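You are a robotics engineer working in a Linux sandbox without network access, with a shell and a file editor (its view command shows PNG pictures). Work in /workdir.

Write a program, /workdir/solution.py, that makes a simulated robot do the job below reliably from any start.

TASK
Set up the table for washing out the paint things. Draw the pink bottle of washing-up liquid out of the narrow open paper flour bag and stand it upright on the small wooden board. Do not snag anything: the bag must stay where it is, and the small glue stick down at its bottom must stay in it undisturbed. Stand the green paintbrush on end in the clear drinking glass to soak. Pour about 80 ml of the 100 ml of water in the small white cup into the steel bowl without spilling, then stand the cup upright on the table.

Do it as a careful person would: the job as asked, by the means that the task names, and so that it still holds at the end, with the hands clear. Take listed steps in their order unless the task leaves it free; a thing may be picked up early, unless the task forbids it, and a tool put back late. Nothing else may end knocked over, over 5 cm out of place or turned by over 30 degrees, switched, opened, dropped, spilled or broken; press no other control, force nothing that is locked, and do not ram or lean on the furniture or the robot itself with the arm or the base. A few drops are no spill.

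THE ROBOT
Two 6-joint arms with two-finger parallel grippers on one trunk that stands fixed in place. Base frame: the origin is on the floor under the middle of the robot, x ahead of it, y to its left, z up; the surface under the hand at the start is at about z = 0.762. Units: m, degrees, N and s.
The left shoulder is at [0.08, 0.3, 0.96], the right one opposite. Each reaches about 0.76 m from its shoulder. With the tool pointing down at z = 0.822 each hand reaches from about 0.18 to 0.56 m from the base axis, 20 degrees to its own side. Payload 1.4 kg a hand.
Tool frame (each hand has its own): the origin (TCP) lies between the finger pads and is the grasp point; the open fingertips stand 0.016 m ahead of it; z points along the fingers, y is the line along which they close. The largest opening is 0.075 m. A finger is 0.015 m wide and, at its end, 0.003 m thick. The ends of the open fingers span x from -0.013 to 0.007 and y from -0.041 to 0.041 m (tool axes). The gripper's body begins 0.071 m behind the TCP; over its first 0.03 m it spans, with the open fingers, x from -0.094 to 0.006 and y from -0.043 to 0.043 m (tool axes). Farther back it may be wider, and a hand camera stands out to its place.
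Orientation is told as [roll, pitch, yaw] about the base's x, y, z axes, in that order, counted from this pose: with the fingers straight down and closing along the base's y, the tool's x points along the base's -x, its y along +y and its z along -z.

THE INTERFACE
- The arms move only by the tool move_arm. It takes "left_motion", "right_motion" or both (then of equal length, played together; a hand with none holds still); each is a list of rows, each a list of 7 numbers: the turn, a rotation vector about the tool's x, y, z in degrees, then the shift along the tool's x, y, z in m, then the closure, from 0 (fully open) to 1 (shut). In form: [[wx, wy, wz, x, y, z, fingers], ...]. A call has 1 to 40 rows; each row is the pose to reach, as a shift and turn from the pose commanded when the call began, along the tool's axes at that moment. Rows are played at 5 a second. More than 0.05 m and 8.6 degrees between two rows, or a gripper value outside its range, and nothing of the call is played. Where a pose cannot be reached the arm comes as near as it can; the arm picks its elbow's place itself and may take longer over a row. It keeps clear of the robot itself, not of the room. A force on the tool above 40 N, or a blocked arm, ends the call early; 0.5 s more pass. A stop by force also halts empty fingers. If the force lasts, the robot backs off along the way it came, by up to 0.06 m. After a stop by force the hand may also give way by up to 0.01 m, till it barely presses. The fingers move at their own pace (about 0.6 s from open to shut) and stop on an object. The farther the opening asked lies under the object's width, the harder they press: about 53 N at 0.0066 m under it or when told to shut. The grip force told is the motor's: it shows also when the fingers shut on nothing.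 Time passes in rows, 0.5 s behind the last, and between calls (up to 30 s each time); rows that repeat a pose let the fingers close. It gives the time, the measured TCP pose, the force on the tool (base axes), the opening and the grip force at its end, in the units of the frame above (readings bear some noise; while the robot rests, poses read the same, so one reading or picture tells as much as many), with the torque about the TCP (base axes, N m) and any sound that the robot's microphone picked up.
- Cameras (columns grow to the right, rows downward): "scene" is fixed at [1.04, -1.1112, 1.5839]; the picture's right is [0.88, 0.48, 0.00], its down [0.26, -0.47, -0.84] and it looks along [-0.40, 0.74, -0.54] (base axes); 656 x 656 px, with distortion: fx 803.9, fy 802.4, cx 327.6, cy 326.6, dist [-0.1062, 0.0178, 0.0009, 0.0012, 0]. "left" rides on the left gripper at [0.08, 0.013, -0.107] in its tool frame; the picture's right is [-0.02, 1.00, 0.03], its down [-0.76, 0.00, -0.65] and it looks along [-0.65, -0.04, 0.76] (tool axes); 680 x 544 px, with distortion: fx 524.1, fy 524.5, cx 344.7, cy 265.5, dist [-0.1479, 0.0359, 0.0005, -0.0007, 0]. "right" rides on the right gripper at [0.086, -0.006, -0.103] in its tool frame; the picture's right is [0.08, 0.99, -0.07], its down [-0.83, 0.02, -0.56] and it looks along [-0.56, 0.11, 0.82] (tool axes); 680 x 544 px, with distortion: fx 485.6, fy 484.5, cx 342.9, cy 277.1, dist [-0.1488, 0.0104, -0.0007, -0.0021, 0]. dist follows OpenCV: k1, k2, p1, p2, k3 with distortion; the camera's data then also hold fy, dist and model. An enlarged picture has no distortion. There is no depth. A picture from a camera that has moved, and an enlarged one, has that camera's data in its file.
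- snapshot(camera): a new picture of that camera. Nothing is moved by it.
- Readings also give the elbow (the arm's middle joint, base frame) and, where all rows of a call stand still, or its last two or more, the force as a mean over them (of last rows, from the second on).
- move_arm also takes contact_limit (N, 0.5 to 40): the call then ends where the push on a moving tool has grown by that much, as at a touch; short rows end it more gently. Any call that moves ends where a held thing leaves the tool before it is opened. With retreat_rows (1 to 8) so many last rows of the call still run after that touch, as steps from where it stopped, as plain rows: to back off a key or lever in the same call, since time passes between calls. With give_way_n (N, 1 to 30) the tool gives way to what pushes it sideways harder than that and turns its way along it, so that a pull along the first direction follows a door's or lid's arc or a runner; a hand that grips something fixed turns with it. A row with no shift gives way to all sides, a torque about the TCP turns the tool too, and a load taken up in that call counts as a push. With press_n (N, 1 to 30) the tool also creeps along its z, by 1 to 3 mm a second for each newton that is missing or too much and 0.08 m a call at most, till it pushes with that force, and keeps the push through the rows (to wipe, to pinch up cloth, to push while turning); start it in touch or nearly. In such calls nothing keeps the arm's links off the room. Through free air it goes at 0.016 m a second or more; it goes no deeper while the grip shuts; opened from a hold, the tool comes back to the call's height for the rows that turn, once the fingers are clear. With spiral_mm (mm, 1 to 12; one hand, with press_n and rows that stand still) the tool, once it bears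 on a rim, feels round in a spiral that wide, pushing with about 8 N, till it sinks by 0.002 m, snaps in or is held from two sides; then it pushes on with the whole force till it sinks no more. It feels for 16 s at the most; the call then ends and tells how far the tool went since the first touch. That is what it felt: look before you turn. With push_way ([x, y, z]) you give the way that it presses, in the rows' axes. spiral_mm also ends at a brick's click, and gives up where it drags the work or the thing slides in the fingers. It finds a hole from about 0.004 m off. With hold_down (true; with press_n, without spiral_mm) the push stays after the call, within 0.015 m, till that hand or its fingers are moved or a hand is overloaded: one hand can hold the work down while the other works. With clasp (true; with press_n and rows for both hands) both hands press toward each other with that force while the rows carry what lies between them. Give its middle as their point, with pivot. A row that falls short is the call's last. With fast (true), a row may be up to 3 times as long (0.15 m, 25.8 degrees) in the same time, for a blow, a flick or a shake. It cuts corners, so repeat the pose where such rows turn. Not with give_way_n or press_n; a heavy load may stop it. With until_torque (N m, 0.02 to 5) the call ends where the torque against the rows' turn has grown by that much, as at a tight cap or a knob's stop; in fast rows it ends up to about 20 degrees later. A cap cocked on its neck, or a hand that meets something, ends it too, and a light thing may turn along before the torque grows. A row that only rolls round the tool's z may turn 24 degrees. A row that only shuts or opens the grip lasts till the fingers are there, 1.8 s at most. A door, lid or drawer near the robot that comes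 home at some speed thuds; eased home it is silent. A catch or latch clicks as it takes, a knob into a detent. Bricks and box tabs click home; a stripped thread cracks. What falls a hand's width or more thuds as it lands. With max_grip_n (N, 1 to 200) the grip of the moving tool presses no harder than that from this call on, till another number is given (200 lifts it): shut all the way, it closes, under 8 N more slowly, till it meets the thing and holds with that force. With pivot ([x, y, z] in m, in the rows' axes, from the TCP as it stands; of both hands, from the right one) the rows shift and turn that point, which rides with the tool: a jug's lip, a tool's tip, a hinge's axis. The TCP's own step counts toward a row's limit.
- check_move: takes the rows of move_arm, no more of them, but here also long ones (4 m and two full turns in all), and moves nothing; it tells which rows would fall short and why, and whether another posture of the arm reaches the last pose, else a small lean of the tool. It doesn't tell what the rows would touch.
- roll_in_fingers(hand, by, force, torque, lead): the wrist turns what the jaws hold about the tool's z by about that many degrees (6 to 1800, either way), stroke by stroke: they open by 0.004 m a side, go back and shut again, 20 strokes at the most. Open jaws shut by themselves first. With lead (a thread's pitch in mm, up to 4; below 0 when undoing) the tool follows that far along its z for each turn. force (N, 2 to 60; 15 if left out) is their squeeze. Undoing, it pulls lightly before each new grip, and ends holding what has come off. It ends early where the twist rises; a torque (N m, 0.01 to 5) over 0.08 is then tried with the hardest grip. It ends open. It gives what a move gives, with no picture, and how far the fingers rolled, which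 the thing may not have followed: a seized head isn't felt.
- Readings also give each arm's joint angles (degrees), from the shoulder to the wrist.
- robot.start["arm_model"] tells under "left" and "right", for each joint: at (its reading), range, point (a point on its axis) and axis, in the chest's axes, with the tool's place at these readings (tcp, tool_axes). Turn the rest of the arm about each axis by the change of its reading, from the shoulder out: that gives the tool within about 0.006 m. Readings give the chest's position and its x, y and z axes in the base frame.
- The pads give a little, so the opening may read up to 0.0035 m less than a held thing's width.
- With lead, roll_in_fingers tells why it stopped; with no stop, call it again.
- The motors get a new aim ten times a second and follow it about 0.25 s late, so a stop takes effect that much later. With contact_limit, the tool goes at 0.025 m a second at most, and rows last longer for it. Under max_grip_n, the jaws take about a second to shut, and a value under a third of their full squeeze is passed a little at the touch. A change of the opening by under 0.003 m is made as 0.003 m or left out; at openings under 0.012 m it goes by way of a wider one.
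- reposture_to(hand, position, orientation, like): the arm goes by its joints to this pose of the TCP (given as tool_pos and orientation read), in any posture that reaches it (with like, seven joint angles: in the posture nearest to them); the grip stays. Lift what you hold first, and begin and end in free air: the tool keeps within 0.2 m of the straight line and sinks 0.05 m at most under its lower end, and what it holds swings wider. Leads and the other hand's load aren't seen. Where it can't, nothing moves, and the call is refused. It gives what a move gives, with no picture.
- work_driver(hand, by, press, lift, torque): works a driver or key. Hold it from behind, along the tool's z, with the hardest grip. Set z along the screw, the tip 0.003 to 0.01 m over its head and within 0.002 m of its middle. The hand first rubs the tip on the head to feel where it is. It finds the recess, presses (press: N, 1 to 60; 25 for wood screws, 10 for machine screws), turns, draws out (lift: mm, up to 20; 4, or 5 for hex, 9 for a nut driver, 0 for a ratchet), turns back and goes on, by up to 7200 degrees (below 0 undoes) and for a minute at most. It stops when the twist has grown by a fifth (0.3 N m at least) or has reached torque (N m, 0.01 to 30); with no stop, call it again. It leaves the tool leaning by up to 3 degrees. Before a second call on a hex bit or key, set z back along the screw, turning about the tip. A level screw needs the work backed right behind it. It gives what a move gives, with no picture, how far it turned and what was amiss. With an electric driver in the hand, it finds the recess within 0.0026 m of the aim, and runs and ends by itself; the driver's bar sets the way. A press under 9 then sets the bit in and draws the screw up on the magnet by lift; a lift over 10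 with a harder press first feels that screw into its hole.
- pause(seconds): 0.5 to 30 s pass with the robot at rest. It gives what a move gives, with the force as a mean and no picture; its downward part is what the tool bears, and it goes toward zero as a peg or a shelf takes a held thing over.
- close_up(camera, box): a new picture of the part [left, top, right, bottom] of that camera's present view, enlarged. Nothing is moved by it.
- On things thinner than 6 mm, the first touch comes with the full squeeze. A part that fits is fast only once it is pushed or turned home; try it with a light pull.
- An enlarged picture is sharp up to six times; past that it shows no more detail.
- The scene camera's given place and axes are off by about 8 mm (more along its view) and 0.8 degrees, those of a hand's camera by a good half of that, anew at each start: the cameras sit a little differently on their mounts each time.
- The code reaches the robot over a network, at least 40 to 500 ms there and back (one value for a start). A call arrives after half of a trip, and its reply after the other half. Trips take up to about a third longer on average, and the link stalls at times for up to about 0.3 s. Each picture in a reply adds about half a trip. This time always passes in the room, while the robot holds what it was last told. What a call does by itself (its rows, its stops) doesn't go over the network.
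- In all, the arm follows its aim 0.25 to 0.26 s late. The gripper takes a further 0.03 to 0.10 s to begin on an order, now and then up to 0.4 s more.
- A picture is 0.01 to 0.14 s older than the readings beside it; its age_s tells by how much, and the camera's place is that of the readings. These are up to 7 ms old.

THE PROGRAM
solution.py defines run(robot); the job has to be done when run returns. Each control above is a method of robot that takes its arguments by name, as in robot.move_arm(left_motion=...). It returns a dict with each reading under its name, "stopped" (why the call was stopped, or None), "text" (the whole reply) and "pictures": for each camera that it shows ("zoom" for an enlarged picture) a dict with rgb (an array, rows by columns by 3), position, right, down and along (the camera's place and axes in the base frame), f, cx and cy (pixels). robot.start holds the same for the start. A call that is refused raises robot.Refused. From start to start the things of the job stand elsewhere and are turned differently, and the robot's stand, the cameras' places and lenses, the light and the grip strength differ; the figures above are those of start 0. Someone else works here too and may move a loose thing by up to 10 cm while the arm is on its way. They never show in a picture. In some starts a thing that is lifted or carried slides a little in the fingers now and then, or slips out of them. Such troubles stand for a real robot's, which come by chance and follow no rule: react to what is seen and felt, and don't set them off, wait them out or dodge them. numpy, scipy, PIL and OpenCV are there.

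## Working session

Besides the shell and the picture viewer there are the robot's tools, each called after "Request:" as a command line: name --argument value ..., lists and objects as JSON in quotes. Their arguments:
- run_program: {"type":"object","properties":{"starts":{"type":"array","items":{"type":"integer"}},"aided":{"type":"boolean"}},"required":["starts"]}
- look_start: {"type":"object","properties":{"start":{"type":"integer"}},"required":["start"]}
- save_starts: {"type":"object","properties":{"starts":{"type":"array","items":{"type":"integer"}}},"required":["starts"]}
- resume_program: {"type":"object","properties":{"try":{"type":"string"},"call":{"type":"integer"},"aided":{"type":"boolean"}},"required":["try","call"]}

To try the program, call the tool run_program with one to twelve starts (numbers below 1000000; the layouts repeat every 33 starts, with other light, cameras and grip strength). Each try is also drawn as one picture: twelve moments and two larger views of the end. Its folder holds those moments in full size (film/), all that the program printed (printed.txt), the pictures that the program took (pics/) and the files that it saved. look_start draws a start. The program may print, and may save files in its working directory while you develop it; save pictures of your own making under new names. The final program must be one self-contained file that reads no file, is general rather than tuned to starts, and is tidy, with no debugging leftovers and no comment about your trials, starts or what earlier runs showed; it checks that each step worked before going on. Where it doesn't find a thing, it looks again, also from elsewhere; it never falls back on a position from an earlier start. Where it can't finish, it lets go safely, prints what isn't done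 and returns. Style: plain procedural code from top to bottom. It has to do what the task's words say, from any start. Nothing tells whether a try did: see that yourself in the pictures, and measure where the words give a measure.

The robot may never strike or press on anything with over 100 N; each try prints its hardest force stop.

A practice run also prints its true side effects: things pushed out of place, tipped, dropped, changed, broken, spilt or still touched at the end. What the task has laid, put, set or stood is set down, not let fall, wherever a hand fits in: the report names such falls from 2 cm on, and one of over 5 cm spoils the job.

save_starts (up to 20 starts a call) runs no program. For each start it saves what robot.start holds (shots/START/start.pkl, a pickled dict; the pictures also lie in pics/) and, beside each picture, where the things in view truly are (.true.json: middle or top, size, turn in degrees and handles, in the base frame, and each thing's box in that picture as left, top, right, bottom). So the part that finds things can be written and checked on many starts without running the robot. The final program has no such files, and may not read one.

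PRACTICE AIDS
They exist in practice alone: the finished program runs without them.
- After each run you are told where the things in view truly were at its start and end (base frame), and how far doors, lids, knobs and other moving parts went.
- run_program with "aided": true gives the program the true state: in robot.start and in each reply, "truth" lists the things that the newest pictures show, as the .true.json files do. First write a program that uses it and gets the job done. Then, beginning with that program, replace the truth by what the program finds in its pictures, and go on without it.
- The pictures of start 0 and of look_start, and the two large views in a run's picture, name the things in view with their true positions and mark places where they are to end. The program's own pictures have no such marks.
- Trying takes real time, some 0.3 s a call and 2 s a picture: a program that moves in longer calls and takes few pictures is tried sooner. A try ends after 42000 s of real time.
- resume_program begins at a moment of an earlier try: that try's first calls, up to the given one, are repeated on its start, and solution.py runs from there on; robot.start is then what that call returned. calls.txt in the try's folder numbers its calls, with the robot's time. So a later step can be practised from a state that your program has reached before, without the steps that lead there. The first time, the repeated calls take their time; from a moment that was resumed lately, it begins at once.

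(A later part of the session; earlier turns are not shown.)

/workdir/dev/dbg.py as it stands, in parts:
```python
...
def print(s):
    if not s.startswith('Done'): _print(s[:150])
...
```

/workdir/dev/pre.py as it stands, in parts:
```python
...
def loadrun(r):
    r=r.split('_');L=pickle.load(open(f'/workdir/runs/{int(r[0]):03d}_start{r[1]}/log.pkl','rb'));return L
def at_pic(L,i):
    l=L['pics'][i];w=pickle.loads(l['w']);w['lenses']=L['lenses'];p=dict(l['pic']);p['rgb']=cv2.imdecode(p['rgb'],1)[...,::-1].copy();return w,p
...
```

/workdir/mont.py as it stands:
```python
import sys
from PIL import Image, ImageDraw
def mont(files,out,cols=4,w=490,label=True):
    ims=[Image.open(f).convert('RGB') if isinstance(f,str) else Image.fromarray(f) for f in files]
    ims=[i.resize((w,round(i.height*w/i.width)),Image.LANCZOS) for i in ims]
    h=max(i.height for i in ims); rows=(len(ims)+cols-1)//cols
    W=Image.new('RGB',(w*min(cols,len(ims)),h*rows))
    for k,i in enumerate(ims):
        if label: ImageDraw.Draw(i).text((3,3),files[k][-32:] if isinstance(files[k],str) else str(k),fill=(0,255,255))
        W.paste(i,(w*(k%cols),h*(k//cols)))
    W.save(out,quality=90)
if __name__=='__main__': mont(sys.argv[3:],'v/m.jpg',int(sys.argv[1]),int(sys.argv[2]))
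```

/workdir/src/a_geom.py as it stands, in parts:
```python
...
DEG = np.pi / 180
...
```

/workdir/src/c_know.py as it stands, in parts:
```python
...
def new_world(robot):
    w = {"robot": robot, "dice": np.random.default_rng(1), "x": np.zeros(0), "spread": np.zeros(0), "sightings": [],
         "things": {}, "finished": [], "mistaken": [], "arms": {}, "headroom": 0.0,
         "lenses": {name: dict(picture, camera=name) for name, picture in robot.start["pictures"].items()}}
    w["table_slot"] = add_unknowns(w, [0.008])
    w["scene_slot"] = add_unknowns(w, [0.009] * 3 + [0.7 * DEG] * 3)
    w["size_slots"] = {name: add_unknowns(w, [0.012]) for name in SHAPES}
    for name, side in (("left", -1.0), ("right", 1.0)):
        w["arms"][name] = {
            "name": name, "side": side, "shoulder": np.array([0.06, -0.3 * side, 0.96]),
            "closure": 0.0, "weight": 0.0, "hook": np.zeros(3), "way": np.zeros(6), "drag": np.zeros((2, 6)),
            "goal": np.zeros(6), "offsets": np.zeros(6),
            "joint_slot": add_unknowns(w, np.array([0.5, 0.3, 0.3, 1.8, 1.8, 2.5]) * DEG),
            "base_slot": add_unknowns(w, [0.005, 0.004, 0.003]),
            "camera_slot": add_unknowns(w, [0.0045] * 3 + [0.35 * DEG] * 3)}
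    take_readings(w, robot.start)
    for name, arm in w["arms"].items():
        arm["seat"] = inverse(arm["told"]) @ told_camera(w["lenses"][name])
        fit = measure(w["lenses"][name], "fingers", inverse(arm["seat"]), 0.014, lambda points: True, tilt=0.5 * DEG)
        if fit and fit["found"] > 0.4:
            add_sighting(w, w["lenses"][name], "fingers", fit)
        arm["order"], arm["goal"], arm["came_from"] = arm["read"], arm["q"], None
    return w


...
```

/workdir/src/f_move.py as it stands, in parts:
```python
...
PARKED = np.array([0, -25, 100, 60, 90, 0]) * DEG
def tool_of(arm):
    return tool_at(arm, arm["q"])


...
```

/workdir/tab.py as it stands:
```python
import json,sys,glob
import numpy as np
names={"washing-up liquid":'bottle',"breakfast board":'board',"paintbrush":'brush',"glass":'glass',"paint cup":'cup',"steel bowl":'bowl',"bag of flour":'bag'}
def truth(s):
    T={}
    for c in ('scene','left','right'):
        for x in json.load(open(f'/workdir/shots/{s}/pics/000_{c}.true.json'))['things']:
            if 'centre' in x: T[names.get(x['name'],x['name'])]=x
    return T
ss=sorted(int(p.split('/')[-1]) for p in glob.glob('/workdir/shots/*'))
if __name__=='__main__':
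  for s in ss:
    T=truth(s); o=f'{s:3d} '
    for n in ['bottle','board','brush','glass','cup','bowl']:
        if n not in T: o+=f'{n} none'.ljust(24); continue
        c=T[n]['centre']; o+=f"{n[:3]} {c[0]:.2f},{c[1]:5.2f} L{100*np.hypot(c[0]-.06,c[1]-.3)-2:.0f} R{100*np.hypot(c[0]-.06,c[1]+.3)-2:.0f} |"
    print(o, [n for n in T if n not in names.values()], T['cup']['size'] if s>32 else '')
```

```bash
cd /workdir && ./lg 11_51 150 999 | head -60; cat dev/mv.py
```

```text
155 at grip off [-0.2 1. 3.9 -0.1 0.1 0.1] gap 39.8 #54 err [-3.9 -5.5 -0.7] tilt 0 0
161 lifted off [-2.6 -1.2 -4.5 0.1 0.5 -0. ] gap 11.7 #55 err [-3.2 -5.2 0.7] tilt 1 1
161 grip change [0. 0. 0.] off [-2.6 -1.2 -4.5 0.1 0.5 -0. ] gap 11.7 #56 err [-3.2 -5.2 0.7] tilt 1 1
170 grip change [-1.3 -1.3 1.3] off [-0.8 0.2 -2. 0.4 0.5 -0.2] gap 11.7 #61 err [-4.4 -3.7 -0.7] tilt 90 91
183 leaning off [-1.6 -0. 2.4 -0.7 0.1 -0.4] gap 11.7 #62 err [-5.3 -4.4 0. ] tilt 75 77
202 == pour_water
205 level picture 68
205 water step 0.19 43.75 ml 99.15
210 plan cup right 2.57 direct [ 16.5 66.7 56.3 9.5 119.5 23.9]
233 at grip off [-0.3 -0.2 -0.5 0. 0.1 0.1] gap 75.0 #78 err [-5.5 -5.6 -1.5] tilt 0 0
238 extra weight 0.26
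241 lifted off [-0.3 0.3 0.2 -0. 0.3 0.3] gap 66.0 #79 err [-6.2 -4.5 -0.5] tilt 0 0
241 grip change [-0.4 0.9 0.5] off [-0.3 0.3 0.2 -0. 0.3 0.3] gap 66.0 #82 err [-5.2 -5. -0.9] tilt 0 0
248 !! ['heard: thud', 'stopped in row 9 (right hand): the held thing left the tool; the commanded pose is now the measured one']
248 TROUBLE pour_water the right arm was stopped (stopped in row 9 (right hand): the held thing left the tool; the commanded pose is now the measured one)
278 things bag [-5 -6 -2] bowl [-7 -5 -1] board [-4 -6 -1] bottle [-3 -6 -1] brush [-6 -4 -1] glass [-5 -4 -2] cup [-6 -6 -2]
278 == pour_water
283 level picture 94
283 water step 0.17 34.75 ml 74.82
290 plan cup right 2.59 direct [ 16.4 65. 59. 9.7 120.5 25.4]
315 at grip off [-1.4 -0.7 -0.3 -0.3 0.4 0. ] gap 75.0 #104 err [-6. -5.5 -1.5] tilt 0 0
320 extra weight -0.32
326 lifted off [-0.3 -0.6 -1.2 0.2 -0.1 -0.1] gap 61.6 #105 err [-5.3 -4.5 -1.4] tilt 1 0
326 grip change [-0.6 0.2 0.2] off [-0.3 -0.6 -1.2 0.2 -0.1 -0.1] gap 61.6 #108 err [-5. -4.9 -1.1] tilt 1 0
337 grip change [-0.3 1. -5.2] off [-2.3 -0.4 -1.3 0. 0.6 -0.4] gap 61.4 #114 err [-5.7 -3.5 -1.2] tilt 6 5
337 AGAIN True bowl [ 0. -0. 0.1]
342 grip change [ 5.5 0.4 -0.3] off [-1.8 -0.1 -0.2 -0.1 0.1 0.1] gap 61.4 #119 err [-9.2 -5.1 -6. ] tilt 1 0
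345 pour psi 27 lip [ 1.9 4.6 97.6] 78.61 grip [ 0.6 -0.7 42.8] pitch 41
348 grip change [-4.9 -2.3 -0.8] off [-2.2 -0.5 -1.3 -0.1 0.4 0.1] gap 61.4 #122 err [-7.1 -4.1 0. ] tilt 18 18
357 grip change [-0.5 1.6 0.6] off [-0.6 1.1 -0.3 -0.1 0.1 -0.1] gap 61.4 #125 err [-6.4 -4.2 -1. ] tilt 40 41
364 grip change [-0.2 0.2 0.1] off [ 1. 1.3 0.9 0.1 -0.3 0.2] gap 61.4 #128 err [-5.2 -4.1 -0.8] tilt 59 59
372 poured 66.6 off [ 2. -0.7 1.2 0.1 -0.2 0.1] gap 61.4 #129 err [-4.7 -3.7 -0.8] tilt 66 66
384 grip change [16.6 1.2 -0.5] off [ 0.3 -2.9 0.4 -0.4 0.4 -0.4] gap 61.4 #131 err [-14.8 -8.7 -14.2] tilt 0 0
403 down off [-3.7 1.6 -9.9 -0. 0.9 0.6] gap 61.2 #134 err [-16.1 -2. -14.3] tilt 2 1
413 level picture 136
413 water step 0.12 13.00 ml 19.24
416 end; pictures 137 moves 153 cpu 49.32
exec(open('/workdir/dev/pre.py').read())
np.set_printoptions(precision=1)
L=loadrun(sys.argv[1]);f=lambda a:' '.join('%.1f'%x for x in a)
for m in L['moves']:
    if float(sys.argv[2])<=m['t']<=float(sys.argv[3]): print('%.1f'%m['t'],m['hand'][0],m['n'],'ord',f(m['order']/DEG),'| rd-ord',f((m['read']-m['order'])/DEG),'| q-goal',f((m['q']-m['goal'])/DEG),'| F',' '.join('%.0f'%x for x in m['force']),'w%.1f'%m['weight'])
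```

```bash
cd /workdir && grep -n -E " 23[0-9]\.| 24[0-9]\." runs/011_start51/calls.txt; python3 dev/mv.py 11_51 232 250; cp solution.py /tmp/sol_dbg.py
cat > solution.py <<'E'
import numpy as np
from scipy.spatial.transform import Rotation as R
def run(robot):
    s=robot.start
    h='left' if s['left_tool_pos'][0]>0.4 else 'right'
    rot=R.from_euler('xyz',s[h+'_orientation'],degrees=True).as_matrix()@np.diag([-1,1,-1])
    up=rot.T@[0,0,1]
    def mv(zs,c,tag,**k):
        r=robot.move_arm(**{h+'_motion':[[0,0,0,*(up*z),c] for z in zs]},**k)
        print(tag,'gap %.1f F %.1f z %.1f'%(1000*r[h+'_finger_gap'],r[h+'_finger_force'],1000*r[h+'_tool_pos'][2]),(r['stopped'] or '')[:60]);return r
    for lim in ((50,200,30,50,200) if h=='left' else (25,200,12,40)):
        print('limit',lim)
        mv([0,0],1,' shut',max_grip_n=lim)
        mv([0]*4,1,' wait')
        d=0.045 if h=='left' else 0.025
        r=mv(np.linspace(0,d,12)[1:],1,' up')
        if r['stopped']:
            mv([0,0],0,' open',max_grip_n=200);mv([s[h+'_tool_pos'][2]-robot.pause(seconds=1)[h+'_tool_pos'][2]]*3,0,' back');continue
        mv([0]*10,1,' wait')
        mv(np.linspace(0,-d,12)[1:],1,' down')
        mv([0,0],0,' open',max_grip_n=200)
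E
```

```text
164:164 230.3 s move_arm
165:165 231.3 s move_arm
166:166 231.5 s snapshot
167:167 232.8 s move_arm
168:168 232.9 s close_up
169:169 234.7 s move_arm
170:170 236.4 s move_arm
171:171 237.8 s move_arm
172:172 238.9 s move_arm
173:173 240.6 s move_arm
174:174 240.7 s close_up
175:175 240.9 s snapshot
176:176 241.4 s close_up
177:177 241.7 s close_up
178:178 242.0 s snapshot
179:179 242.5 s close_up
180:180 248.3 s move_arm
232.8 r 2 ord 15.5 67.4 54.6 9.2 116.6 22.1 | rd-ord 0.3 -0.9 0.7 -0.8 0.4 0.3 | q-goal -0.0 -0.0 0.1 -0.0 -0.1 -0.1 | F -5 -2 2 w0.0
234.7 r 2 ord 15.5 67.4 54.6 9.2 116.6 22.1 | rd-ord 0.3 -0.7 0.1 0.0 0.3 0.3 | q-goal -0.0 0.2 -0.5 0.8 -0.2 -0.1 | F -2 -1 2 w0.0
236.4 r 5 ord 15.5 64.1 53.9 7.9 117.1 22.1 | rd-ord 0.3 2.1 1.0 1.4 -0.2 0.2 | q-goal -0.0 0.0 -0.2 0.6 -0.3 -0.2 | F 4 2 -5 w1.9
237.8 r 4 ord 15.5 63.0 53.3 9.6 117.1 22.1 | rd-ord 0.3 2.0 1.5 1.0 -0.2 0.2 | q-goal -0.0 -0.0 0.3 0.2 -0.3 -0.2 | F 3 0 -5 w1.9
238.9 r 2 ord 15.5 62.8 53.2 9.4 117.2 22.1 | rd-ord 0.2 2.1 1.1 1.8 -0.3 0.2 | q-goal -0.1 -0.1 -0.2 0.8 -0.3 -0.2 | F 1 0 -4 w2.2
240.6 r 5 ord 15.5 60.8 51.4 13.3 117.2 22.1 | rd-ord 0.3 2.2 1.0 1.4 -0.3 0.2 | q-goal -0.0 0.0 -0.3 0.4 -0.3 -0.1 | F 1 -0 -4 w2.2
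248.3 r 29 ord -11.0 5.8 134.0 -11.9 54.5 -27.4 | rd-ord 26.2 39.6 -74.4 28.1 45.7 35.5 | q-goal 25.9 38.6 -74.4 26.1 44.3 35.3 | F -6 -2 -2 w2.2
```

Request:
resume_program --try "011_start132" --call 49

```text
start 132: the simulator could not run this start; take another
```

Request:
resume_program --try "011_start51" --call 168

```text
start 51: the program ran to its end; ended at 283 s after 24 calls; force stops 0; side effects: the hand isn't clear of paint cup; picture: runs/013_start51/film.png
truly, at the start (base frame, m): washing-up liquid middle [0.766, 0.041, 0.884], turned -139.0 degrees; breakfast board middle [0.785, 0.269, 0.775], turned -77.0 degrees; paintbrush middle [0.6, 0.13, 0.775], turned -68.0 degrees; paint cup middle [0.702, -0.176, 0.799], turned -18.0 degrees; steel bowl middle [0.477, -0.267, 0.815], turned 18.0 degrees; glass middle [0.394, -0.062, 0.817], turned 107.0 degrees; bag of flour middle [0.754, 0.031, 0.863], turned -139.0 degrees
truly, at the end (base frame, m): washing-up liquid middle [0.789, 0.269, 0.893], turned -121.0 degrees; breakfast board middle [0.785, 0.269, 0.775], turned -77.0 degrees; paintbrush middle [0.385, -0.09, 0.868], turned 72.0 degrees; paint cup middle [0.698, -0.177, 0.799], turned -18.0 degrees; steel bowl middle [0.477, -0.267, 0.815], turned 18.0 degrees; wall table top [1.324, -0.787, 0.769], turned -135.0 degrees; bag of flour middle [0.755, 0.031, 0.863], turned -139.0 degrees; glass middle [0.394, -0.062, 0.817], turned 107.0 degrees
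limit 25
 shut gap 66.0 F 25.3 z 807.7 
 wait gap 66.0 F 25.1 z 807.7 
 up gap 66.0 F 25.1 z 809.5 
 wait gap 66.0 F 24.8 z 809.4 
 down gap 66.0 F 24.5 z 807.6 
 open gap 75.0 F 0.0 z 807.5 
limit 200
 shut gap 65.8 F 50.1 z 807.5 
 wait gap 65.8 F 50.1 z 807.5 
 up gap 65.8 F 50.4 z 809.9 
 wait gap 65.8 F 50.5 z 809.8 
 down gap 65.8 F 50.2 z 807.7 
 open gap 75.0 F 0.2 z 807.7 
limit 12
 shut gap 66.0 F 13.8 z 807.6 
 wait gap 66.0 F 14.5 z 807.6 
 up gap 66.0 F 14.0 z 809.7 
 wait gap 66.0 F 13.7 z 809.2 
 down gap 66.0 F 14.1 z 807.6 
 open gap 75.0 F 0.1 z 807.6 
limit 40
 shut gap 65.5 F 40.6 z 807.5 
 wait gap 65.5 F 39.7 z 807.5 
 up gap 65.5 F 40.0 z 809.9 
 wait gap 65.5 F 39.9 z 809.8 
 down gap 65.5 F 39.5 z 807.8 
 open gap 75.0 F 0.1 z 807.0
```

```bash
cd /workdir && cp /tmp/sol_dbg.py solution.py; cat dev/pre.py; cat > /tmp/g.py <<'E'
exec(open('/workdir/dev/pre.py').read())
import glob
for r in ['11_132','11_42','11_45','11_46','11_40','11_51','11_62','11_38']:
    L=loadrun(r);o=[];last=None
    for m in L['moves']:
        g=1000*m['gap']
        if g<72 and (last is None or abs(g-last)>0.15): o.append('%.0f:%.1f'%(m['t'],g))
        if g<72 or (last and last<72 and m['hand']==h): last=g;h=m['hand']
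    print(r,' '.join(o))
E
python3 /tmp/g.py; ./lg 11_132 194 300; python3 dev/mv.py 11_132 61 69;python3 dev/mv.py 11_132 250 260
```

```text
import os;os.environ['OMP_NUM_THREADS']='1';os.environ['OPENBLAS_NUM_THREADS']='1'
import sys,pickle,time,glob;sys.path.insert(0,'/workdir')
from tab import truth
from mont import mont
for _f in sorted(glob.glob('/workdir/src/*.py')): exec(compile(open(_f).read(),_f,'exec'))
np.set_printoptions(precision=2,suppress=True,linewidth=200)
FITS=[]
def log(*a): pass
def log_pic(*a): pass
def log_move(*a): pass
def log_fit(w,p,n,f):
    if f: FITS.append((n,f))
def tpose(t,n):
    c=np.array(t['centre'],float)
    if n!='brush': c[2]=t['foot_top_z'][0]
    return pose(turn(2,t['yaw']*DEG),c)
def dbgim(m,txt='',W=260):
    view,at,w=m['dbg'];im=np.clip(view['rgb'],0,255).astype(np.uint8);s=W/im.shape[0];im=cv2.resize(im,(W,W),interpolation=cv2.INTER_CUBIC)
    for a,k in zip(at,w): cv2.circle(im,tuple(np.round(((a+.5)*s-.5)*8).astype(int)),5,(0,255,255) if k>.5 else (255,0,0),-1,cv2.LINE_AA,3)
    cv2.putText(im,f"{m['found']:.2f} "+txt,(20,14),0,.45,(255,255,0));return im
class Still:
    def __init__(s,k): s.start=pickle.load(open(f'/workdir/shots/{k}/start.pkl','rb'))
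    def snapshot(s,camera): return {'pictures':{camera:s.start['pictures'][camera]}}
    def close_up(s,camera,box): return {'pictures':{'zoom':s.start['pictures'][camera]}}
def true_world(s):
    T=truth(s);w=new_world(Still(s))
    if s==7: T['glass']=dict(centre=[.68,-.02,.8],yaw=0,foot_top_z=[.76,0])
    if 'bag' not in T:
        b=T['bottle'];T['bag']=dict(b,centre=list(carried(tpose(b,'bottle'),[[.015,0,0]])[0]))
    for n in THINGS: note_standing(w,n,tpose(T[n],n))
    for a in w['arms'].values(): a['read']=PARKED;a['goal']=PARKED
    refresh_arms(w);return w
def loadrun(r):
    r=r.split('_');L=pickle.load(open(f'/workdir/runs/{int(r[0]):03d}_start{r[1]}/log.pkl','rb'));return L
def at_pic(L,i):
    l=L['pics'][i];w=pickle.loads(l['w']);w['lenses']=L['lenses'];p=dict(l['pic']);p['rgb']=cv2.imdecode(p['rgb'],1)[...,::-1].copy();return w,p
def unwrap(p,frame):
    eye=inverse(frame)[:3,3];z=np.arange(.062,-.004,-.00025)[:,None];a=heading(eye)+np.pi+np.linspace(-1,1,130);r=CUP_FOOT-CUP_WALL+(CUP_TOP-CUP_FOOT)*z/CUP_HEIGHT
    im=sample(p['rgb'].astype(np.float32),pixels(p,carried(frame,xyz(r*np.cos(a),r*np.sin(a),z).reshape(-1,3)))).reshape(len(z),-1,3)
    im=np.clip(im*230/np.percentile(im,97),0,255).astype(np.uint8)
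    for k in range(0,61,5): im[8+4*(60-k),:8 if k%10==0 else 4]=(255,0,0)
    cv2.putText(im,'el%.0f'%(np.arcsin(unit(eye-.05*UP)[2])/DEG),(60,255),0,.4,(255,255,0));return im
11_132 64:30.1 68:20.5 68:0.0 73:14.9 127:29.8 131:0.0 136:14.9 190:30.1 194:0.0 199:14.9 250:30.1 326:40.0 336:11.2 374:22.0 430:66.0 450:64.2 493:63.9
11_42 76:29.9 86:0.0 90:15.0 144:29.9 176:29.4 224:40.0 235:11.7 268:21.6 339:65.5 358:63.7
11_45 68:30.0 84:29.6 146:39.4 153:12.1 177:39.8 206:39.8 215:11.7 233:11.3 245:22.2 296:64.0 300:62.8 337:62.4
11_46 68:30.0 156:39.7 164:39.4 166:11.1 202:22.1 255:66.7 325:65.9
11_40 56:29.6 115:40.0 123:11.8 124:11.5 150:21.5 195:66.2 201:65.9 210:65.5
11_51 76:29.9 148:39.8 157:11.7 185:21.6 235:66.0 248:18.6 252:0.0 253:15.0 317:61.6 337:61.4 395:61.2
11_62 73:29.8 104:28.8 160:40.1 168:39.8 171:11.8 189:39.6 221:39.6 230:11.5 231:11.3 269:22.1 329:62.6 401:62.4
11_38 80:29.8 174:40.0 185:11.5 216:21.7
194 !! ['stopped in row 4 (left hand): the held thing left the tool; the commanded pose is now the measured one']
194 TROUBLE bottle_onto_board the left arm was stopped (stopped in row 4 (left hand): the held thing left the tool; the commanded pose is now the measured one)
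218 things bag [-9 -1 2] bowl [-7 -6 2] board [-5 -5 2] cup [-6 -5 2] brush [-5 -5 1] glass [-6 -5 2] bottle [-6 -5 1]
218 == bottle_onto_board
227 plan bottle left 2.01 direct [ 26.6 33.5 103.7 -38.7 89.3 0.3]
248 at grip off [-0.7 -0.1 -0.3 -0. -0.1 0.2] gap 75.0 #90 err [-6. -4.7 1.6] tilt 0 0 bag [0.628, 0.01, 0.856] 0
254 extra weight 0.28
258 draw off [-0.1 0.1 0.7 -0.1 -0.2 0.2] gap 30.1 #91 err [-7.2 -3.9 3.6] tilt 1 0 bag [0.628, 0.01, 0.856] 0
261 draw off [ 0.1 0.9 -2.1 0.1 0.1 0.3] gap 30.1 #92 err [-6.4 -2.9 2.4] tilt 1 0 bag [0.628, 0.01, 0.856] 0
263 draw off [-0.8 0.6 -0.5 0. -0. 0.2] gap 30.1 #93 err [-6.7 -3.8 2.6] tilt 1 0 bag [0.628, 0.01, 0.856] 0
266 draw off [ 1.9 1. -7.6 0.1 0.3 0.4] gap 30.1 #94 err [-6.3 -3.8 2.1] tilt 1 0 bag [0.628, 0.01, 0.856] 0
270 draw off [-0.3 0.3 2.9 -0.1 -0.1 -0.1] gap 30.1 #95 err [-6.5 -4.2 1.2] tilt 1 0 bag [0.628, 0.01, 0.856] 0
270 grip change [-0.4 -0.8 -0.1] off [-0.3 0.3 2.9 -0.1 -0.1 -0.1] gap 30.1 #98 err [-6.9 -3.7 1.8] tilt 1 0 bag [0.628, 0.01, 0.856] 0
282 grip change [ 2.6 0.7 -0.4] off [-1.1 0.7 0.2 0.1 0.3 0.1] gap 30.1 #106 err [-7.3 -4.3 1.1] tilt 0 0 bag [0.628, 0.01, 0.856] 0
294 down off [ 0.1 -1.3 0.4 -0.4 -0.2 -0.2] gap 30.1 #107 err [-6.2 -4.7 -0. ] tilt 0 0 bag [0.628, 0.01, 0.856] 0
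61.7 l 2 ord 26.8 33.9 96.3 -32.3 91.9 0.8 | rd-ord 0.1 0.8 -0.5 0.6 0.1 0.4 | q-goal -0.1 -0.1 -0.1 0.2 0.0 0.1 | F 5 -4 -1 w0.0
63.5 l 2 ord 26.8 33.9 96.3 -32.3 91.9 0.8 | rd-ord 0.1 0.8 -0.5 0.6 0.1 0.3 | q-goal -0.1 -0.1 -0.1 0.2 0.0 0.0 | F 4 -2 0 w0.0
66.4 l 11 ord 26.7 31.3 93.2 -37.2 91.9 0.8 | rd-ord 0.1 3.2 2.1 6.1 0.1 0.2 | q-goal -0.2 0.2 -0.2 0.6 -0.0 -0.1 | F 0 -1 -7 w4.6
67.9 l 4 ord 26.7 30.2 92.0 -34.9 91.9 0.8 | rd-ord 0.2 1.4 1.2 1.2 0.1 -0.0 | q-goal -0.0 -1.6 -1.2 -4.3 0.0 -0.3 | F -1 0 -3 w4.6
68.4 l 4 ord 26.7 30.7 92.4 -33.6 91.9 0.8 | rd-ord 0.2 0.5 0.6 -1.0 0.1 -0.0 | q-goal -0.0 -2.0 -1.4 -5.2 0.0 -0.3 | F -0 1 -2 w3.6
250.1 l 2 ord 27.7 33.1 103.4 -41.3 91.4 0.4 | rd-ord -0.3 -0.4 0.2 -0.4 0.0 0.6 | q-goal 0.1 -0.0 0.2 -0.0 0.3 0.0 | F -4 2 1 w0.0
253.0 l 11 ord 27.7 29.0 101.5 -47.1 91.4 0.4 | rd-ord -0.3 3.4 1.6 5.9 0.2 0.5 | q-goal 0.1 0.1 -0.1 0.2 0.5 -0.1 | F 1 0 -7 w4.6
254.4 l 4 ord 27.7 27.6 100.5 -44.8 91.4 0.4 | rd-ord -0.3 3.9 1.7 6.1 0.3 0.4 | q-goal 0.1 0.6 0.0 0.4 0.6 -0.2 | F 0 1 -9 w4.6
255.5 l 2 ord 27.7 27.5 100.4 -45.2 91.4 0.4 | rd-ord -0.2 3.8 1.4 7.0 0.3 0.4 | q-goal 0.2 0.4 -0.4 0.9 0.6 -0.2 | F 0 1 -9 w4.9
256.6 l 2 ord 27.1 27.1 101.6 -46.2 91.1 0.9 | rd-ord 0.1 3.8 0.5 7.6 0.4 0.1 | q-goal 0.2 -0.0 -0.1 0.5 0.4 0.0 | F 6 -3 -6 w4.9
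258.3 l 5 ord 27.1 24.5 98.1 -40.9 91.1 0.9 | rd-ord -0.0 3.7 1.6 6.7 0.3 0.1 | q-goal 0.1 -0.1 0.2 -0.3 0.3 0.0 | F 0 -1 -7 w4.9
```

```bash
cd /workdir && ls runs/012* ; cat runs/012*/printed.txt | head; ./lg 11_42 70 95; cat > /tmp/exp.py <<'E'
import numpy as np
from scipy.spatial.transform import Rotation as R
def run(robot):
    s=robot.start
    h='left'
    rot=R.from_euler('xyz',s[h+'_orientation'],degrees=True).as_matrix()@np.diag([-1,1,-1])
    up=rot.T@[0,0,1]
    def mv(zs,c,tag,**k):
        r=robot.move_arm(**{h+'_motion':[[0,0,0,*(up*z),c] for z in zs]},**k)
        print(tag,'gap %.1f F %.1f z %.1f'%(1000*r[h+'_finger_gap'],r[h+'_finger_force'],1000*r[h+'_tool_pos'][2]),(r['stopped'] or '')[:60]);return r
    print('gap',s[h+'_finger_gap'],s[h+'_finger_force'],s[h+'_tool_pos'])
    mv([0]*4,1,' wait',max_grip_n=200)
    for k in range(4):
        r=mv(np.linspace(0,0.012,5)[1:],1,' up')
        if r['stopped']: break
E
cp /tmp/exp.py solution.py
```

```text
 74 at grip off [-0.2 0.3 -0.7 -0.1 0.3 0.1] gap 75.0 #32 err [-6. -2.3 3. ] tilt 0 0 bag [0.619, 0.26, 0.851] 0
 80 extra weight 0.41
 86 !! ['stopped in row 5 (left hand): the held thing left the tool; the commanded pose is now the measured one']
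 86 TROUBLE bottle_onto_board the left arm was stopped (stopped in row 5 (left hand): the held thing left the tool; the commanded pose is now the measured one)ls: cannot access 'runs/012*': No such file or directory
cat: 'runs/012*/printed.txt': No such file or directory
```

Request:
resume_program --try "011_start132" --call 50

```text
start 132: the program ran to its end; ended at 70 s after 2 calls; force stops 0; side effects: none; picture: runs/014_start132/film.png
truly, at the start (base frame, m): washing-up liquid middle [0.626, 0.025, 0.878], turned -85.0 degrees; breakfast board middle [0.724, 0.238, 0.768], turned -26.0 degrees; paintbrush middle [0.442, -0.113, 0.769], turned -154.0 degrees; glass top [0.419, -0.296, 0.771], turned 50.0 degrees; paint cup middle [0.652, -0.131, 0.792], turned -92.0 degrees; steel bowl middle [0.794, -0.268, 0.808], turned -100.0 degrees; glass middle [0.419, -0.296, 0.81], turned 50.0 degrees; bag of flour middle [0.628, 0.01, 0.856], turned -85.0 degrees
truly, at the end (base frame, m): washing-up liquid middle [0.623, 0.027, 0.878], turned -86.0 degrees; breakfast board middle [0.724, 0.238, 0.768], turned -26.0 degrees; paintbrush middle [0.442, -0.113, 0.769], turned -154.0 degrees; glass top [0.419, -0.296, 0.771], turned 50.0 degrees; paint cup middle [0.652, -0.131, 0.792], turned -92.0 degrees; steel bowl middle [0.794, -0.268, 0.808], turned -100.0 degrees; wall table top [1.603, 0.216, 0.762], turned -81.0 degrees; bag of flour middle [0.628, 0.01, 0.856], turned -85.0 degrees; glass middle [0.419, -0.296, 0.81], turned 50.0 degrees
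gap 0.0301 52.7 [0.6218, 0.0214, 0.9869]
 wait gap 30.1 F 53.2 z 986.8 
 up gap 0.0 F 37.3 z 1066.5 stopped in row 4 (left hand): the held thing left the tool;
```

```bash
cd /workdir && cp /tmp/sol_dbg.py solution.py; cat > /tmp/g.py <<'E'
exec(open('/workdir/dev/pre.py').read())
np.set_printoptions(precision=1)
for r in ['11_45','11_46','11_40','11_62','11_38','11_132']:
    L=loadrun(r)
    for h in ('left','right'):
        o=['%.0f:%s'%(m['t'],','.join('%.1f'%x for x in (m['q']-m['goal'])/DEG)) for m in L['moves'] if m['hand']==h and abs(m['goal']-PARKED).max()<.01]
        print(r,h[0],' | '.join(o[:1]+o[1:][-3:]))
E
python3 /tmp/g.py
```

```text
11_45 l 5:0.3,0.0,0.1,0.1,0.3,0.2 | 42:0.1,-0.2,0.3,0.0,0.2,0.2
11_45 r 9:-0.1,-0.2,0.2,0.0,0.0,0.1 | 263:0.0,0.4,-0.3,0.2,-0.1,0.2 | 271:-0.2,0.2,-0.3,0.3,-0.3,0.0 | 380:-0.0,-0.0,0.1,0.1,-0.0,-0.0
11_46 l 5:0.0,0.1,-0.1,0.3,0.1,0.3 | 129:0.2,-0.0,-0.1,0.0,0.3,-0.0 | 213:0.2,0.2,-0.2,0.2,0.2,0.2 | 220:0.2,-0.1,0.2,0.0,0.2,0.1
11_46 r 10:0.1,0.3,-0.2,0.2,-0.1,-0.1 | 39:0.2,-0.1,0.2,0.0,0.2,-0.1 | 228:-0.1,-0.2,0.1,0.2,0.2,0.1 | 354:-0.3,-0.3,0.1,0.4,-0.3,0.2
11_40 l 4:-0.1,0.3,-0.3,0.3,0.1,0.1 | 32:-0.0,-0.1,0.1,0.1,0.3,-0.0 | 98:0.0,-0.2,0.3,-0.4,0.1,0.3 | 166:-0.2,0.1,-0.1,-0.5,-0.3,-0.4
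11_40 r 9:0.2,0.0,0.1,-0.2,0.0,0.3 | 160:0.2,-0.1,0.3,-0.5,0.3,0.4 | 174:0.4,0.0,0.1,-0.0,0.5,0.3 | 279:0.3,-0.0,0.0,-0.2,0.4,0.4
11_62 l 5:0.6,0.3,-0.2,0.3,0.9,0.6 | 443:0.9,-0.3,0.7,-0.6,0.7,0.2 | 465:-0.4,-0.2,0.3,-0.3,-0.3,-0.1 | 487:0.1,0.3,-0.2,0.3,0.1,-0.5
11_62 r 10:-0.0,0.0,0.0,0.2,-0.4,0.1 | 280:-0.4,0.0,-0.3,0.1,-0.2,-0.3 | 288:0.1,-0.2,0.2,-0.3,0.2,0.2 | 297:-0.2,-0.1,0.0,-0.2,0.1,0.1
11_38 l 5:-0.3,0.1,-0.3,0.2,0.1,0.1 | 48:0.6,0.1,-0.0,-0.1,0.4,0.3 | 139:-0.5,-0.3,0.0,-0.1,-0.3,0.0 | 300:-0.0,-0.2,0.2,-0.1,-0.1,0.1
11_38 r 10:0.2,-0.2,0.3,0.0,0.3,0.2 | 325:0.0,0.0,-0.1,0.3,-0.3,-0.0 | 345:0.0,-0.1,0.1,-0.3,-0.1,-0.1 | 368:-0.1,0.0,0.1,-0.1,-0.3,-0.0
11_132 l 5:-0.2,0.0,0.2,0.1,0.1,0.2 | 206:-0.1,-0.2,-0.2,0.3,-0.1,-0.4 | 224:-0.3,0.3,-0.3,-0.1,-0.3,0.0 | 302:0.2,-0.0,0.2,-0.6,0.0,0.3
11_132 r 10:-0.2,-0.1,0.0,0.2,-0.6,-0.0 | 399:1.0,0.5,-0.3,1.4,0.4,0.7 | 534:0.8,0.7,-0.9,1.3,0.1,0.1 | 541:0.9,0.8,-0.7,1.7,-0.1,0.4
```

```bash
cd /workdir && ./lg 11_62 0 420 | cut -c1-170; ./lg 11_62 0 420 all | grep -E "REFUSED|misfit [1-9][0-9]"
```

```text
 36 things bag [ 0 3 -1] bowl [ 3 4 -2] board [ 5 0 -1] bottle [ 5 0 -2] cup [ 5 4 -2] brush [ 8 3 -2] glass [ 4 1 -2]
 36 == bottle_onto_board
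 45 plan bottle left 2.07 direct [ 25.8 39.5 99.2 -46.4 89.8 0.4]
 70 at grip off [ 0.3 -1.1 -1.1 0.1 0.3 -0.1] gap 74.9 #28 err [ 1.4 1.5 -0.9] tilt 0 0 bag [0.637, 0.006, 0.862] 0
 77 extra weight 0.18
 82 draw off [ 2.3 -0.9 2.3 -0.1 -0.7 0.1] gap 29.8 #29 err [ 1.5 3. -1. ] tilt 1 0 bag [0.637, 0.006, 0.862] 0
 86 draw off [-1.6 2.5 -1.7 -0. 0.4 0.2] gap 29.8 #30 err [ 0.8 2.6 -1.4] tilt 0 1 bag [0.637, 0.006, 0.862] 0
 90 draw off [ 1.7 1. -1. -0.1 -0. 0.1] gap 29.8 #31 err [ 1.3 1. -1.1] tilt 0 0 bag [0.637, 0.006, 0.862] 0
 93 draw off [ 1.2 0.3 -0.9 -0.1 -0. 0.1] gap 29.8 #32 err [ 1.3 0.5 -1.4] tilt 0 0 bag [0.637, 0.006, 0.862] 0
 96 draw off [ 1.1 -0.1 -1.2 -0. -0.1 -0.1] gap 29.8 #33 err [ 0.7 0.3 -3.1] tilt 0 0 bag [0.637, 0.006, 0.862] 0
 96 grip change [ 0.3 -3.9 0.1] off [ 1.1 -0.1 -1.2 -0. -0.1 -0.1] gap 29.8 #36 err [-3.1 2.2 -3.2] tilt 0 0 bag [0.637, 0.006, 0.862] 0
106 grip change [ 7.2 -0.9 -0.3] off [ 0.2 -1.2 0.2 0. -0.1 -0.3] gap 28.8 #42 err [-3.6 4.7 -5.1] tilt 2 0 bag [0.637, 0.006, 0.862] 0
119 down off [-0.9 0.1 -1.9 -0.2 -0.3 -0.1] gap 28.8 #43 err [-3.8 4.4 -5.7] tilt 2 0 bag [0.637, 0.006, 0.862] 0
128 == brush_into_glass
128 plan brush right 5.94 relay [23.3 50.9 79.2 52.1 90.3 -5.5]
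168 at grip off [ 1.2 0.4 3.7 0.1 -0.2 -0. ] gap 39.8 #54 err [ 6.4 4.6 -0.5] tilt 0 0
175 lifted off [ 2.1 0. -0.3 0.3 -0.1 -0.1] gap 11.8 #55 err [ 6.2 3.8 -0.7] tilt 9 0
175 grip change [0. 0. 0.] off [ 2.1 0. -0.3 0.3 -0.1 -0.1] gap 11.8 #56 err [ 6.2 3.8 -0.7] tilt 9 0
187 down off [-0.3 0.2 2.6 -0.1 -0.2 -0.1] gap 11.8 #57 err [ 5.5 4.5 -0.9] tilt 9 1
201 plan brush right 2.19 direct [12.9 49.2 81.2 50.7 93.8 88.9]
227 at grip off [-1.2 0.9 3.4 -0.1 0.1 0.2] gap 39.6 #67 err [ 6.3 3. -0.6] tilt 13 0
234 lifted off [-1.1 1. 0.5 -0.1 0.1 0.1] gap 11.3 #68 err [6.5 2.6 0.8] tilt 18 0
234 grip change [ 1. 0.6 -0.3] off [-1.1 1. 0.5 -0.1 0.1 0.1] gap 11.3 #70 err [ 6.2 3.4 -0.2] tilt 18 1
246 grip change [15.7 -8.4 0.1] off [ 0.3 0.9 -2.3 0.1 0.4 -0. ] gap 11.3 #76 err [ -9.9 9.6 -14.4] tilt 89 90
246 AGAIN True glass [ 0. 0.2 -0.2]
253 grip change [ 5.5 -1.4 -0.4] off [-0.2 -1. 1.1 0.1 -0.1 -0.1] gap 11.3 #82 err [-13.5 11.1 -18.9] tilt 90 91
267 leaning off [-2.7 6. -2.2 -0.1 0.3 1. ] gap 11.3 #83 err [-15.3 14.9 -17.4] tilt 97 93
288 == pour_water
291 level picture 89
291 water step 0.19 43.75 ml 99.15
297 plan cup right 12.19 direct [-15.4 39.9 121.7 -48.6 85. -2.3]
326 at grip off [ 0. -3.3 3.3 0.1 -0.4 0. ] gap 74.9 #99 err [ 3.8 4.9 -1.6] tilt 0 0
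332 extra weight -0.44
338 lifted off [-1.4 0.3 -1.2 -0. 0.1 -0.1] gap 62.6 #100 err [ 1.1 4.1 -1.4] tilt 0 0
338 grip change [-0.1 2.8 -0.2] off [-1.4 0.3 -1.2 -0. 0.1 -0.1] gap 62.6 #103 err [ 3.8 4.4 -2.3] tilt 0 0
354 grip change [-1.3 0.2 4.5] off [-1.7 1.4 3.1 -0.1 0. 0.1] gap 62.6 #109 err [3. 6.6 0.6] tilt 5 5
354 AGAIN True bowl [ 0.1 -0.1 0.1]
363 grip change [0.2 1.3 0.3] off [ 0.3 0.4 -2.5 -0.2 0. 0. ] gap 62.6 #115 err [-3. 15.4 4.5] tilt 1 0
366 pour psi 69 lip [-62.4 11.2 158.6] 123.70 grip [-12.8 6. 57.8] pitch 18
375 grip change [-0. -0.2 -0.1] off [ 0.8 0.9 2.3 -0. -0.3 0.1] gap 62.6 #121 err [-2.3 16.5 5.1] tilt 18 18
388 grip change [ 0.2 0. -0.1] off [-0.1 -0. 4.6 0.2 -0.2 0. ] gap 62.6 #125 err [-2.6 15.4 5.1] tilt 40 40
396 grip change [-0. -0.5 -0.3] off [-1.9 -1.6 1.7 0.5 0.3 -0.1] gap 62.6 #129 err [-2.8 17.6 4.1] tilt 59 59
404 poured 66.6 off [-2.5 -1.2 -0.9 0.1 0.1 0.3] gap 62.4 #130 err [-1.8 16.3 5. ] tilt 67 67
416 grip change [-1.5 -0.1 0.3] off [-0.7 0.7 2.1 -0.3 -0.3 0. ] gap 62.4 #134 err [-2.4 14. 5.3] tilt 0 0
416 TROUBLE pour_water there is no place to set the cup down
 10 . 2 scene bowl 0.75 misfit 21 REFUSED
 32 . 14 left bag 0.59 misfit 14 
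 36 . 18 scene bowl 0.85 misfit 11 
 50 . 23 left board 0.80 misfit 10 
246 . 74 scene brush 0.82 misfit 13 
246 . 75 left brush 0.82 misfit 25 REFUSED
246 . 78 scene bag 0.67 misfit 13 
253 . 81 left brush 0.80 misfit 38 REFUSED
291 . 91 scene bag 0.64 misfit 12 
338 . 105 scene bag 0.65 misfit 11 
354 . 108 scene cup 0.75 misfit 11 
354 . 111 scene bag 0.65 misfit 10 
363 . 112 scene bowl 0.82 misfit 10 
363 . 114 scene cup 0.71 misfit 51 REFUSED
372 . 116 scene bowl 0.83 misfit 16 REFUSED
375 . 119 scene cup 0.70 misfit 70 REFUSED
375 . 120 left cup 0.71 misfit 22 REFUSED
388 . 122 scene bowl 0.82 misfit 11 
388 . 124 scene cup 0.75 misfit 59 REFUSED
396 . 126 scene bowl 0.81 misfit 14 
396 . 128 scene cup 0.79 misfit 52 REFUSED
416 . 132 scene cup 0.72 misfit 49 REFUSED
416 . 133 left cup 0.78 misfit 20 REFUSED
416 . 135 scene cup 0.72 misfit 45 REFUSED
```

```bash
cd /workdir && cat > /tmp/g.py <<'E'
exec(open('/workdir/dev/pre.py').read())
np.set_printoptions(precision=1)
L=loadrun('11_62')
for i in (20,54,67,76,82,99,109,115,121,125,130,134):
    w,p=at_pic(L,i);a=w['arms']['right']
    print(i,'read',a['read']/DEG,'off',a['offsets']/DEG,'base',w['x'][a['base_slot']]*1000,'cam',w['x'][a['camera_slot']]/np.repeat([1e-3,DEG],3),'tcp',tool_of(a)[:3,3]*1000)
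print(w['x'][w['scene_slot']]/np.repeat([1e-3,DEG],3),{n:round(100*float(w['x'][s][0]),1) for n,s in w['size_slots'].items()})
print([(i,l['cam'][0],(at_pic(L,i)[0]['arms']['right']['read']/DEG).round().astype(int).tolist()) for i,l in enumerate(L['pics'][:116]) if l['cam']=='right'])
E
python3 /tmp/g.py; ./lg 8_29 | grep -E "err|plan|things" | cut -c1-150 | tail -28
```

```text
20 read [ 12.7  -9.7  99.7  80.   85.3 -22. ] off [ 0.6 -0.1 -0.1 -4.2  1.8  2.8] base [-9.4  2.3  1.1] cam [-3.8 -2.9  2.2 -0.2  0.2  0.1] tcp [ 282.8 -248.4 1040.2]
54 read [22.4 50.9 77.4 57.7 88.7 -8.1] off [ 0.8  0.1 -0.1 -4.6  1.6  2.7] base [-13.    0.4   1.3] cam [-3.5 -2.7  2.2 -0.1  0.2  0.1] tcp [ 421.9 -144.7  785. ]
67 read [12.3 48.5 81.  55.6 92.2 85.9] off [ 0.8  0.2 -0.  -4.6  1.5  2.7] base [-13.    0.7   1.4] cam [-3.7 -3.2  2.5 -0.1  0.   0.1] tcp [ 470.4 -168.4  784.7]
76 read [ 12.8  62.2  46.2 -18.8  63.2  -0.3] off [ 0.6  0.3 -0.1 -4.7  1.3  2.3] base [-12.9   0.6   1.5] cam [-3.8 -2.6  2.1 -0.   0.1  0.3] tcp [ 741.7  -59.6 1033.9]
82 read [ 13.1  64.5  37.6 -13.   63.2   0.2] off [ 0.6  0.3 -0.  -4.7  1.3  2.1] base [-12.8   0.6   1.5] cam [-3.8 -2.4  2.  -0.   0.1  0.4] tcp [ 746.2  -54.8 1053.8]
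99 read [-16.9  39.  121.2 -44.3  82.8  -4.5] off [ 0.7  0.2  0.1 -4.9  1.4  2.2] base [-13.8   0.5   1.6] cam [-3.5 -2.4  1.3 -0.   0.2  0.4] tcp [ 560.3 -431.6  826.7]
109 read [ -9.3  52.3  59.7   6.   67.5 -11.8] off [ 0.6  0.1  0.1 -4.9  1.3  2.1] base [-14.2   0.3   1.2] cam [-3.3 -2.5  0.7 -0.   0.2  0.4] tcp [ 718.  -350.4  950.8]
115 read [ -8.8  66.   39.1   8.9  62.2 -11.5] off [ 0.6  0.1  0.1 -4.9  1.3  2.1] base [-14.2   0.3   1.2] cam [-3.3 -2.6  0.6 -0.   0.2  0.4] tcp [ 758.7 -336.   942.3]
121 read [ -5.7  64.6  39.6  13.6  71.8 -27.9] off [ 0.6  0.1  0.1 -4.9  1.3  2.1] base [-13.9   0.2   1.4] cam [-3.3 -2.6  0.6 -0.   0.2  0.4] tcp [ 758.5 -335.   937.8]
125 read [ -1.3  64.6  38.5  17.6  85.8 -45.8] off [ 0.6  0.1  0.1 -4.9  1.3  2.1] base [-14.    0.2   1.4] cam [-3.3 -2.6  0.6 -0.   0.2  0.3] tcp [ 757.6 -329.   938.4]
130 read [  4.6  66.6  41.7  12.6 103.2 -67.2] off [ 0.6  0.1  0.1 -4.9  1.3  2.1] base [-13.9   0.2   1.4] cam [-3.3 -2.6  0.6 -0.   0.2  0.3] tcp [ 756.2 -316.8  926.2]
134 read [ -9.   64.9  40.3   8.7  62.4 -11.9] off [ 0.6  0.1  0.1 -4.9  1.3  2.1] base [-13.9   0.2   1.4] cam [-3.3 -2.7  0.6 -0.   0.2  0.3] tcp [ 757.4 -336.3  947.5]
[-5.7 10.6 13.3 -0.5 -1.2 -0.3] {'cup': -0.1, 'bowl': -1.4, 'glass': 0.8, 'bottle': 1.1, 'board': -1.0, 'brush': -0.3, 'bag': 3.1, 'fingers': 0.3}
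[(11, 'r', [-7, -20, 108, 62, 100, 2]), (12, 'r', [24, -19, 94, 62, 83, 8]), (15, 'r', [13, -10, 100, 80, 85, -22]), (50, 'r', [22, 16, 93, 66, 91, 0]), (51, 'r', [23, 45, 67, 74, 89, -8]), (52, 'r', [22, 46, 72, 68, 88, -8]), (53, 'r', [22, 50, 76, 60, 89, -8]), (62, 'r', [2, 25, 84, 41, 60, 56]), (63, 'r', [24, 18, 94, 60, 92, 41]), (64, 'r', [13, 42, 71, 72, 92, 87]), (65, 'r', [12, 44, 76, 65, 92, 86]), (66, 'r', [12, 47, 80, 58, 92, 86]), (85, 'r', [13, 7, 89, 46, 78, 13]), (87, 'r', [13, 7, 89, 46, 78, 13]), (89, 'r', [-7, 29, 64, 71, 103, 8]), (94, 'r', [3, 2, 106, 30, 100, -21]), (95, 'r', [-22, 0, 120, 29, 76, -6]), (96, 'r', [-17, 21, 139, -43, 82, -5]), (97, 'r', [-17, 31, 130, -45, 83, -5]), (98, 'r', [-17, 39, 121, -44, 83, -4]), (101, 'r', [-16, 32, 121, -37, 84, -4]), (107, 'r', [-9, 52, 60, 6, 68, -12]), (113, 'r', [-9, 66, 39, 9, 62, -12])]
183 grip change [ 0.9 1.1 -0.1] off [ 2.5 2.6 2.8 0.5 -0.4 -0.1] gap 11.5 #56 err [ 4.3 4.2 -0.9] tilt 12 1
197 down off [ 0.6 -0.8 1.2 0. -0.1 0. ] gap 11.5 #57 err [ 7.7 2.2 -1. ] tilt 13 0
213 plan brush right 2.10 direct [12.7 46.6 85.8 48.8 92.9 94.1]
238 at grip off [-0.1 0.6 3.9 0.3 -0.1 -0.2] gap 39.4 #67 err [ 6.2 2.9 -0.5] tilt 13 0
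247 lifted off [ 2.9 0.6 3.5 0.4 -0.4 -0.3] gap 11.5 #68 err [ 6.5 2.3 -1.1] tilt 13 0
247 grip change [ 0.5 -0.8 -0.7] off [ 2.9 0.6 3.5 0.4 -0.4 -0.3] gap 11.5 #70 err [ 6.2 2.7 -0.8] tilt 13 1
267 grip change [ 7.6 -1.3 0.2] off [ 0.7 -0.3 1.4 0.1 -0.3 -0.1] gap 11.5 #78 err [-2.2 8.8 -5. ] tilt 90 90
285 leaning off [-1.5 2.3 2.8 0.1 -0.2 0.3] gap 11.5 #79 err [-5.5 12.4 -4.8] tilt 93 90
322 plan cup right 1.27 slide [-12.4 41.1 107.7 -22.7 96.2 4.1]
360 at grip off [-1.3 0.2 -0.6 -0.1 0. -0. ] gap 74.4 #97 err [ 6.1 5.6 -1.2] tilt 0 0
374 down off [-0.4 0.7 1.1 -0.1 -0.4 0.1] gap 66.3 #98 err [ 6.2 4.9 -1.5] tilt 0 0
387 plan cup right 13.04 direct [-19.1 27.7 143.9 -55.2 74.9 -7.4]
415 at grip off [ 0.2 -0.3 0.4 -0.3 -0.1 0.1] gap 75.0 #110 err [ 6.8 4.6 -0.7] tilt 0 0
427 lifted off [-0.2 0.4 -0.5 0.1 -0.1 -0.1] gap 62.6 #111 err [ 6.2 4.1 -0.6] tilt 1 0
427 grip change [0.6 0.4 0.6] off [-0.2 0.4 -0.5 0.1 -0.1 -0.1] gap 62.6 #114 err [ 6. 4.6 -1.4] tilt 1 1
427 grip change [-0.2 0.3 0.4] off [-0.2 0.4 -0.5 0.1 -0.1 -0.1] gap 62.6 #121 err [ 6. 4.7 -1.3] tilt 1 1
447 down off [ 1.8 -1. 1. 0.1 -0.6 -0.1] gap 62.6 #122 err [ 6.6 5. -1.4] tilt 1 1
469 plan cup right 13.94 direct [-10.5 27.8 143.7 -54.2 99.2 4.4]
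498 at grip off [-0.9 -0.2 -1.5 -0. 0.2 0.1] gap 74.7 #134 err [ 6.6 4.7 -0.8] tilt 0 0
508 lifted off [-2.5 -1.8 -1.9 -0.1 0.3 -0.1] gap 66.3 #135 err [ 5.5 3.6 -0.7] tilt 0 0
508 grip change [0.7 0.2 0.3] off [-2.5 -1.8 -1.9 -0.1 0.3 -0.1] gap 66.3 #138 err [ 5.6 4.2 -1.4] tilt 0 0
525 grip change [-0.7 0.2 0.5] off [ 0.9 1. 1.3 0.1 -0. 0.2] gap 66.3 #145 err [-6.1 23.1 8.5] tilt 0 1
537 grip change [0.4 0.4 0. ] off [-1.7 2.1 3.8 -0.2 0.1 0.4] gap 66.3 #150 err [-4.8 22.8 8.2] tilt 18 18
547 grip change [-0. -0.5 -0.6] off [ 1.9 0.1 -1.3 -0.4 -0.4 -0.2] gap 66.3 #155 err [-6.3 22.5 8.1] tilt 39 39
559 grip change [-0.1 -0.1 0.2] off [-0.9 0.6 0.4 0.1 0.4 -0. ] gap 66.3 #159 err [-7.2 23.6 9.6] tilt 61 62
569 poured 68.4 off [-0.1 -0.9 4.5 -0. -0.2 -0.1] gap 66.3 #160 err [-6.2 21.2 8. ] tilt 68 68
581 grip change [-0.2 0.4 -0.2] off [-1. 1.9 8.7 -0.1 -0.1 0. ] gap 66.3 #163 err [-5.7 22.9 7.5] tilt 1 0
600 down off [ 1.6 1.5 2.3 -0.3 -0.8 0.2] gap 64.5 #166 err [ 4.2 4.5 -0. ] tilt 1 1
```

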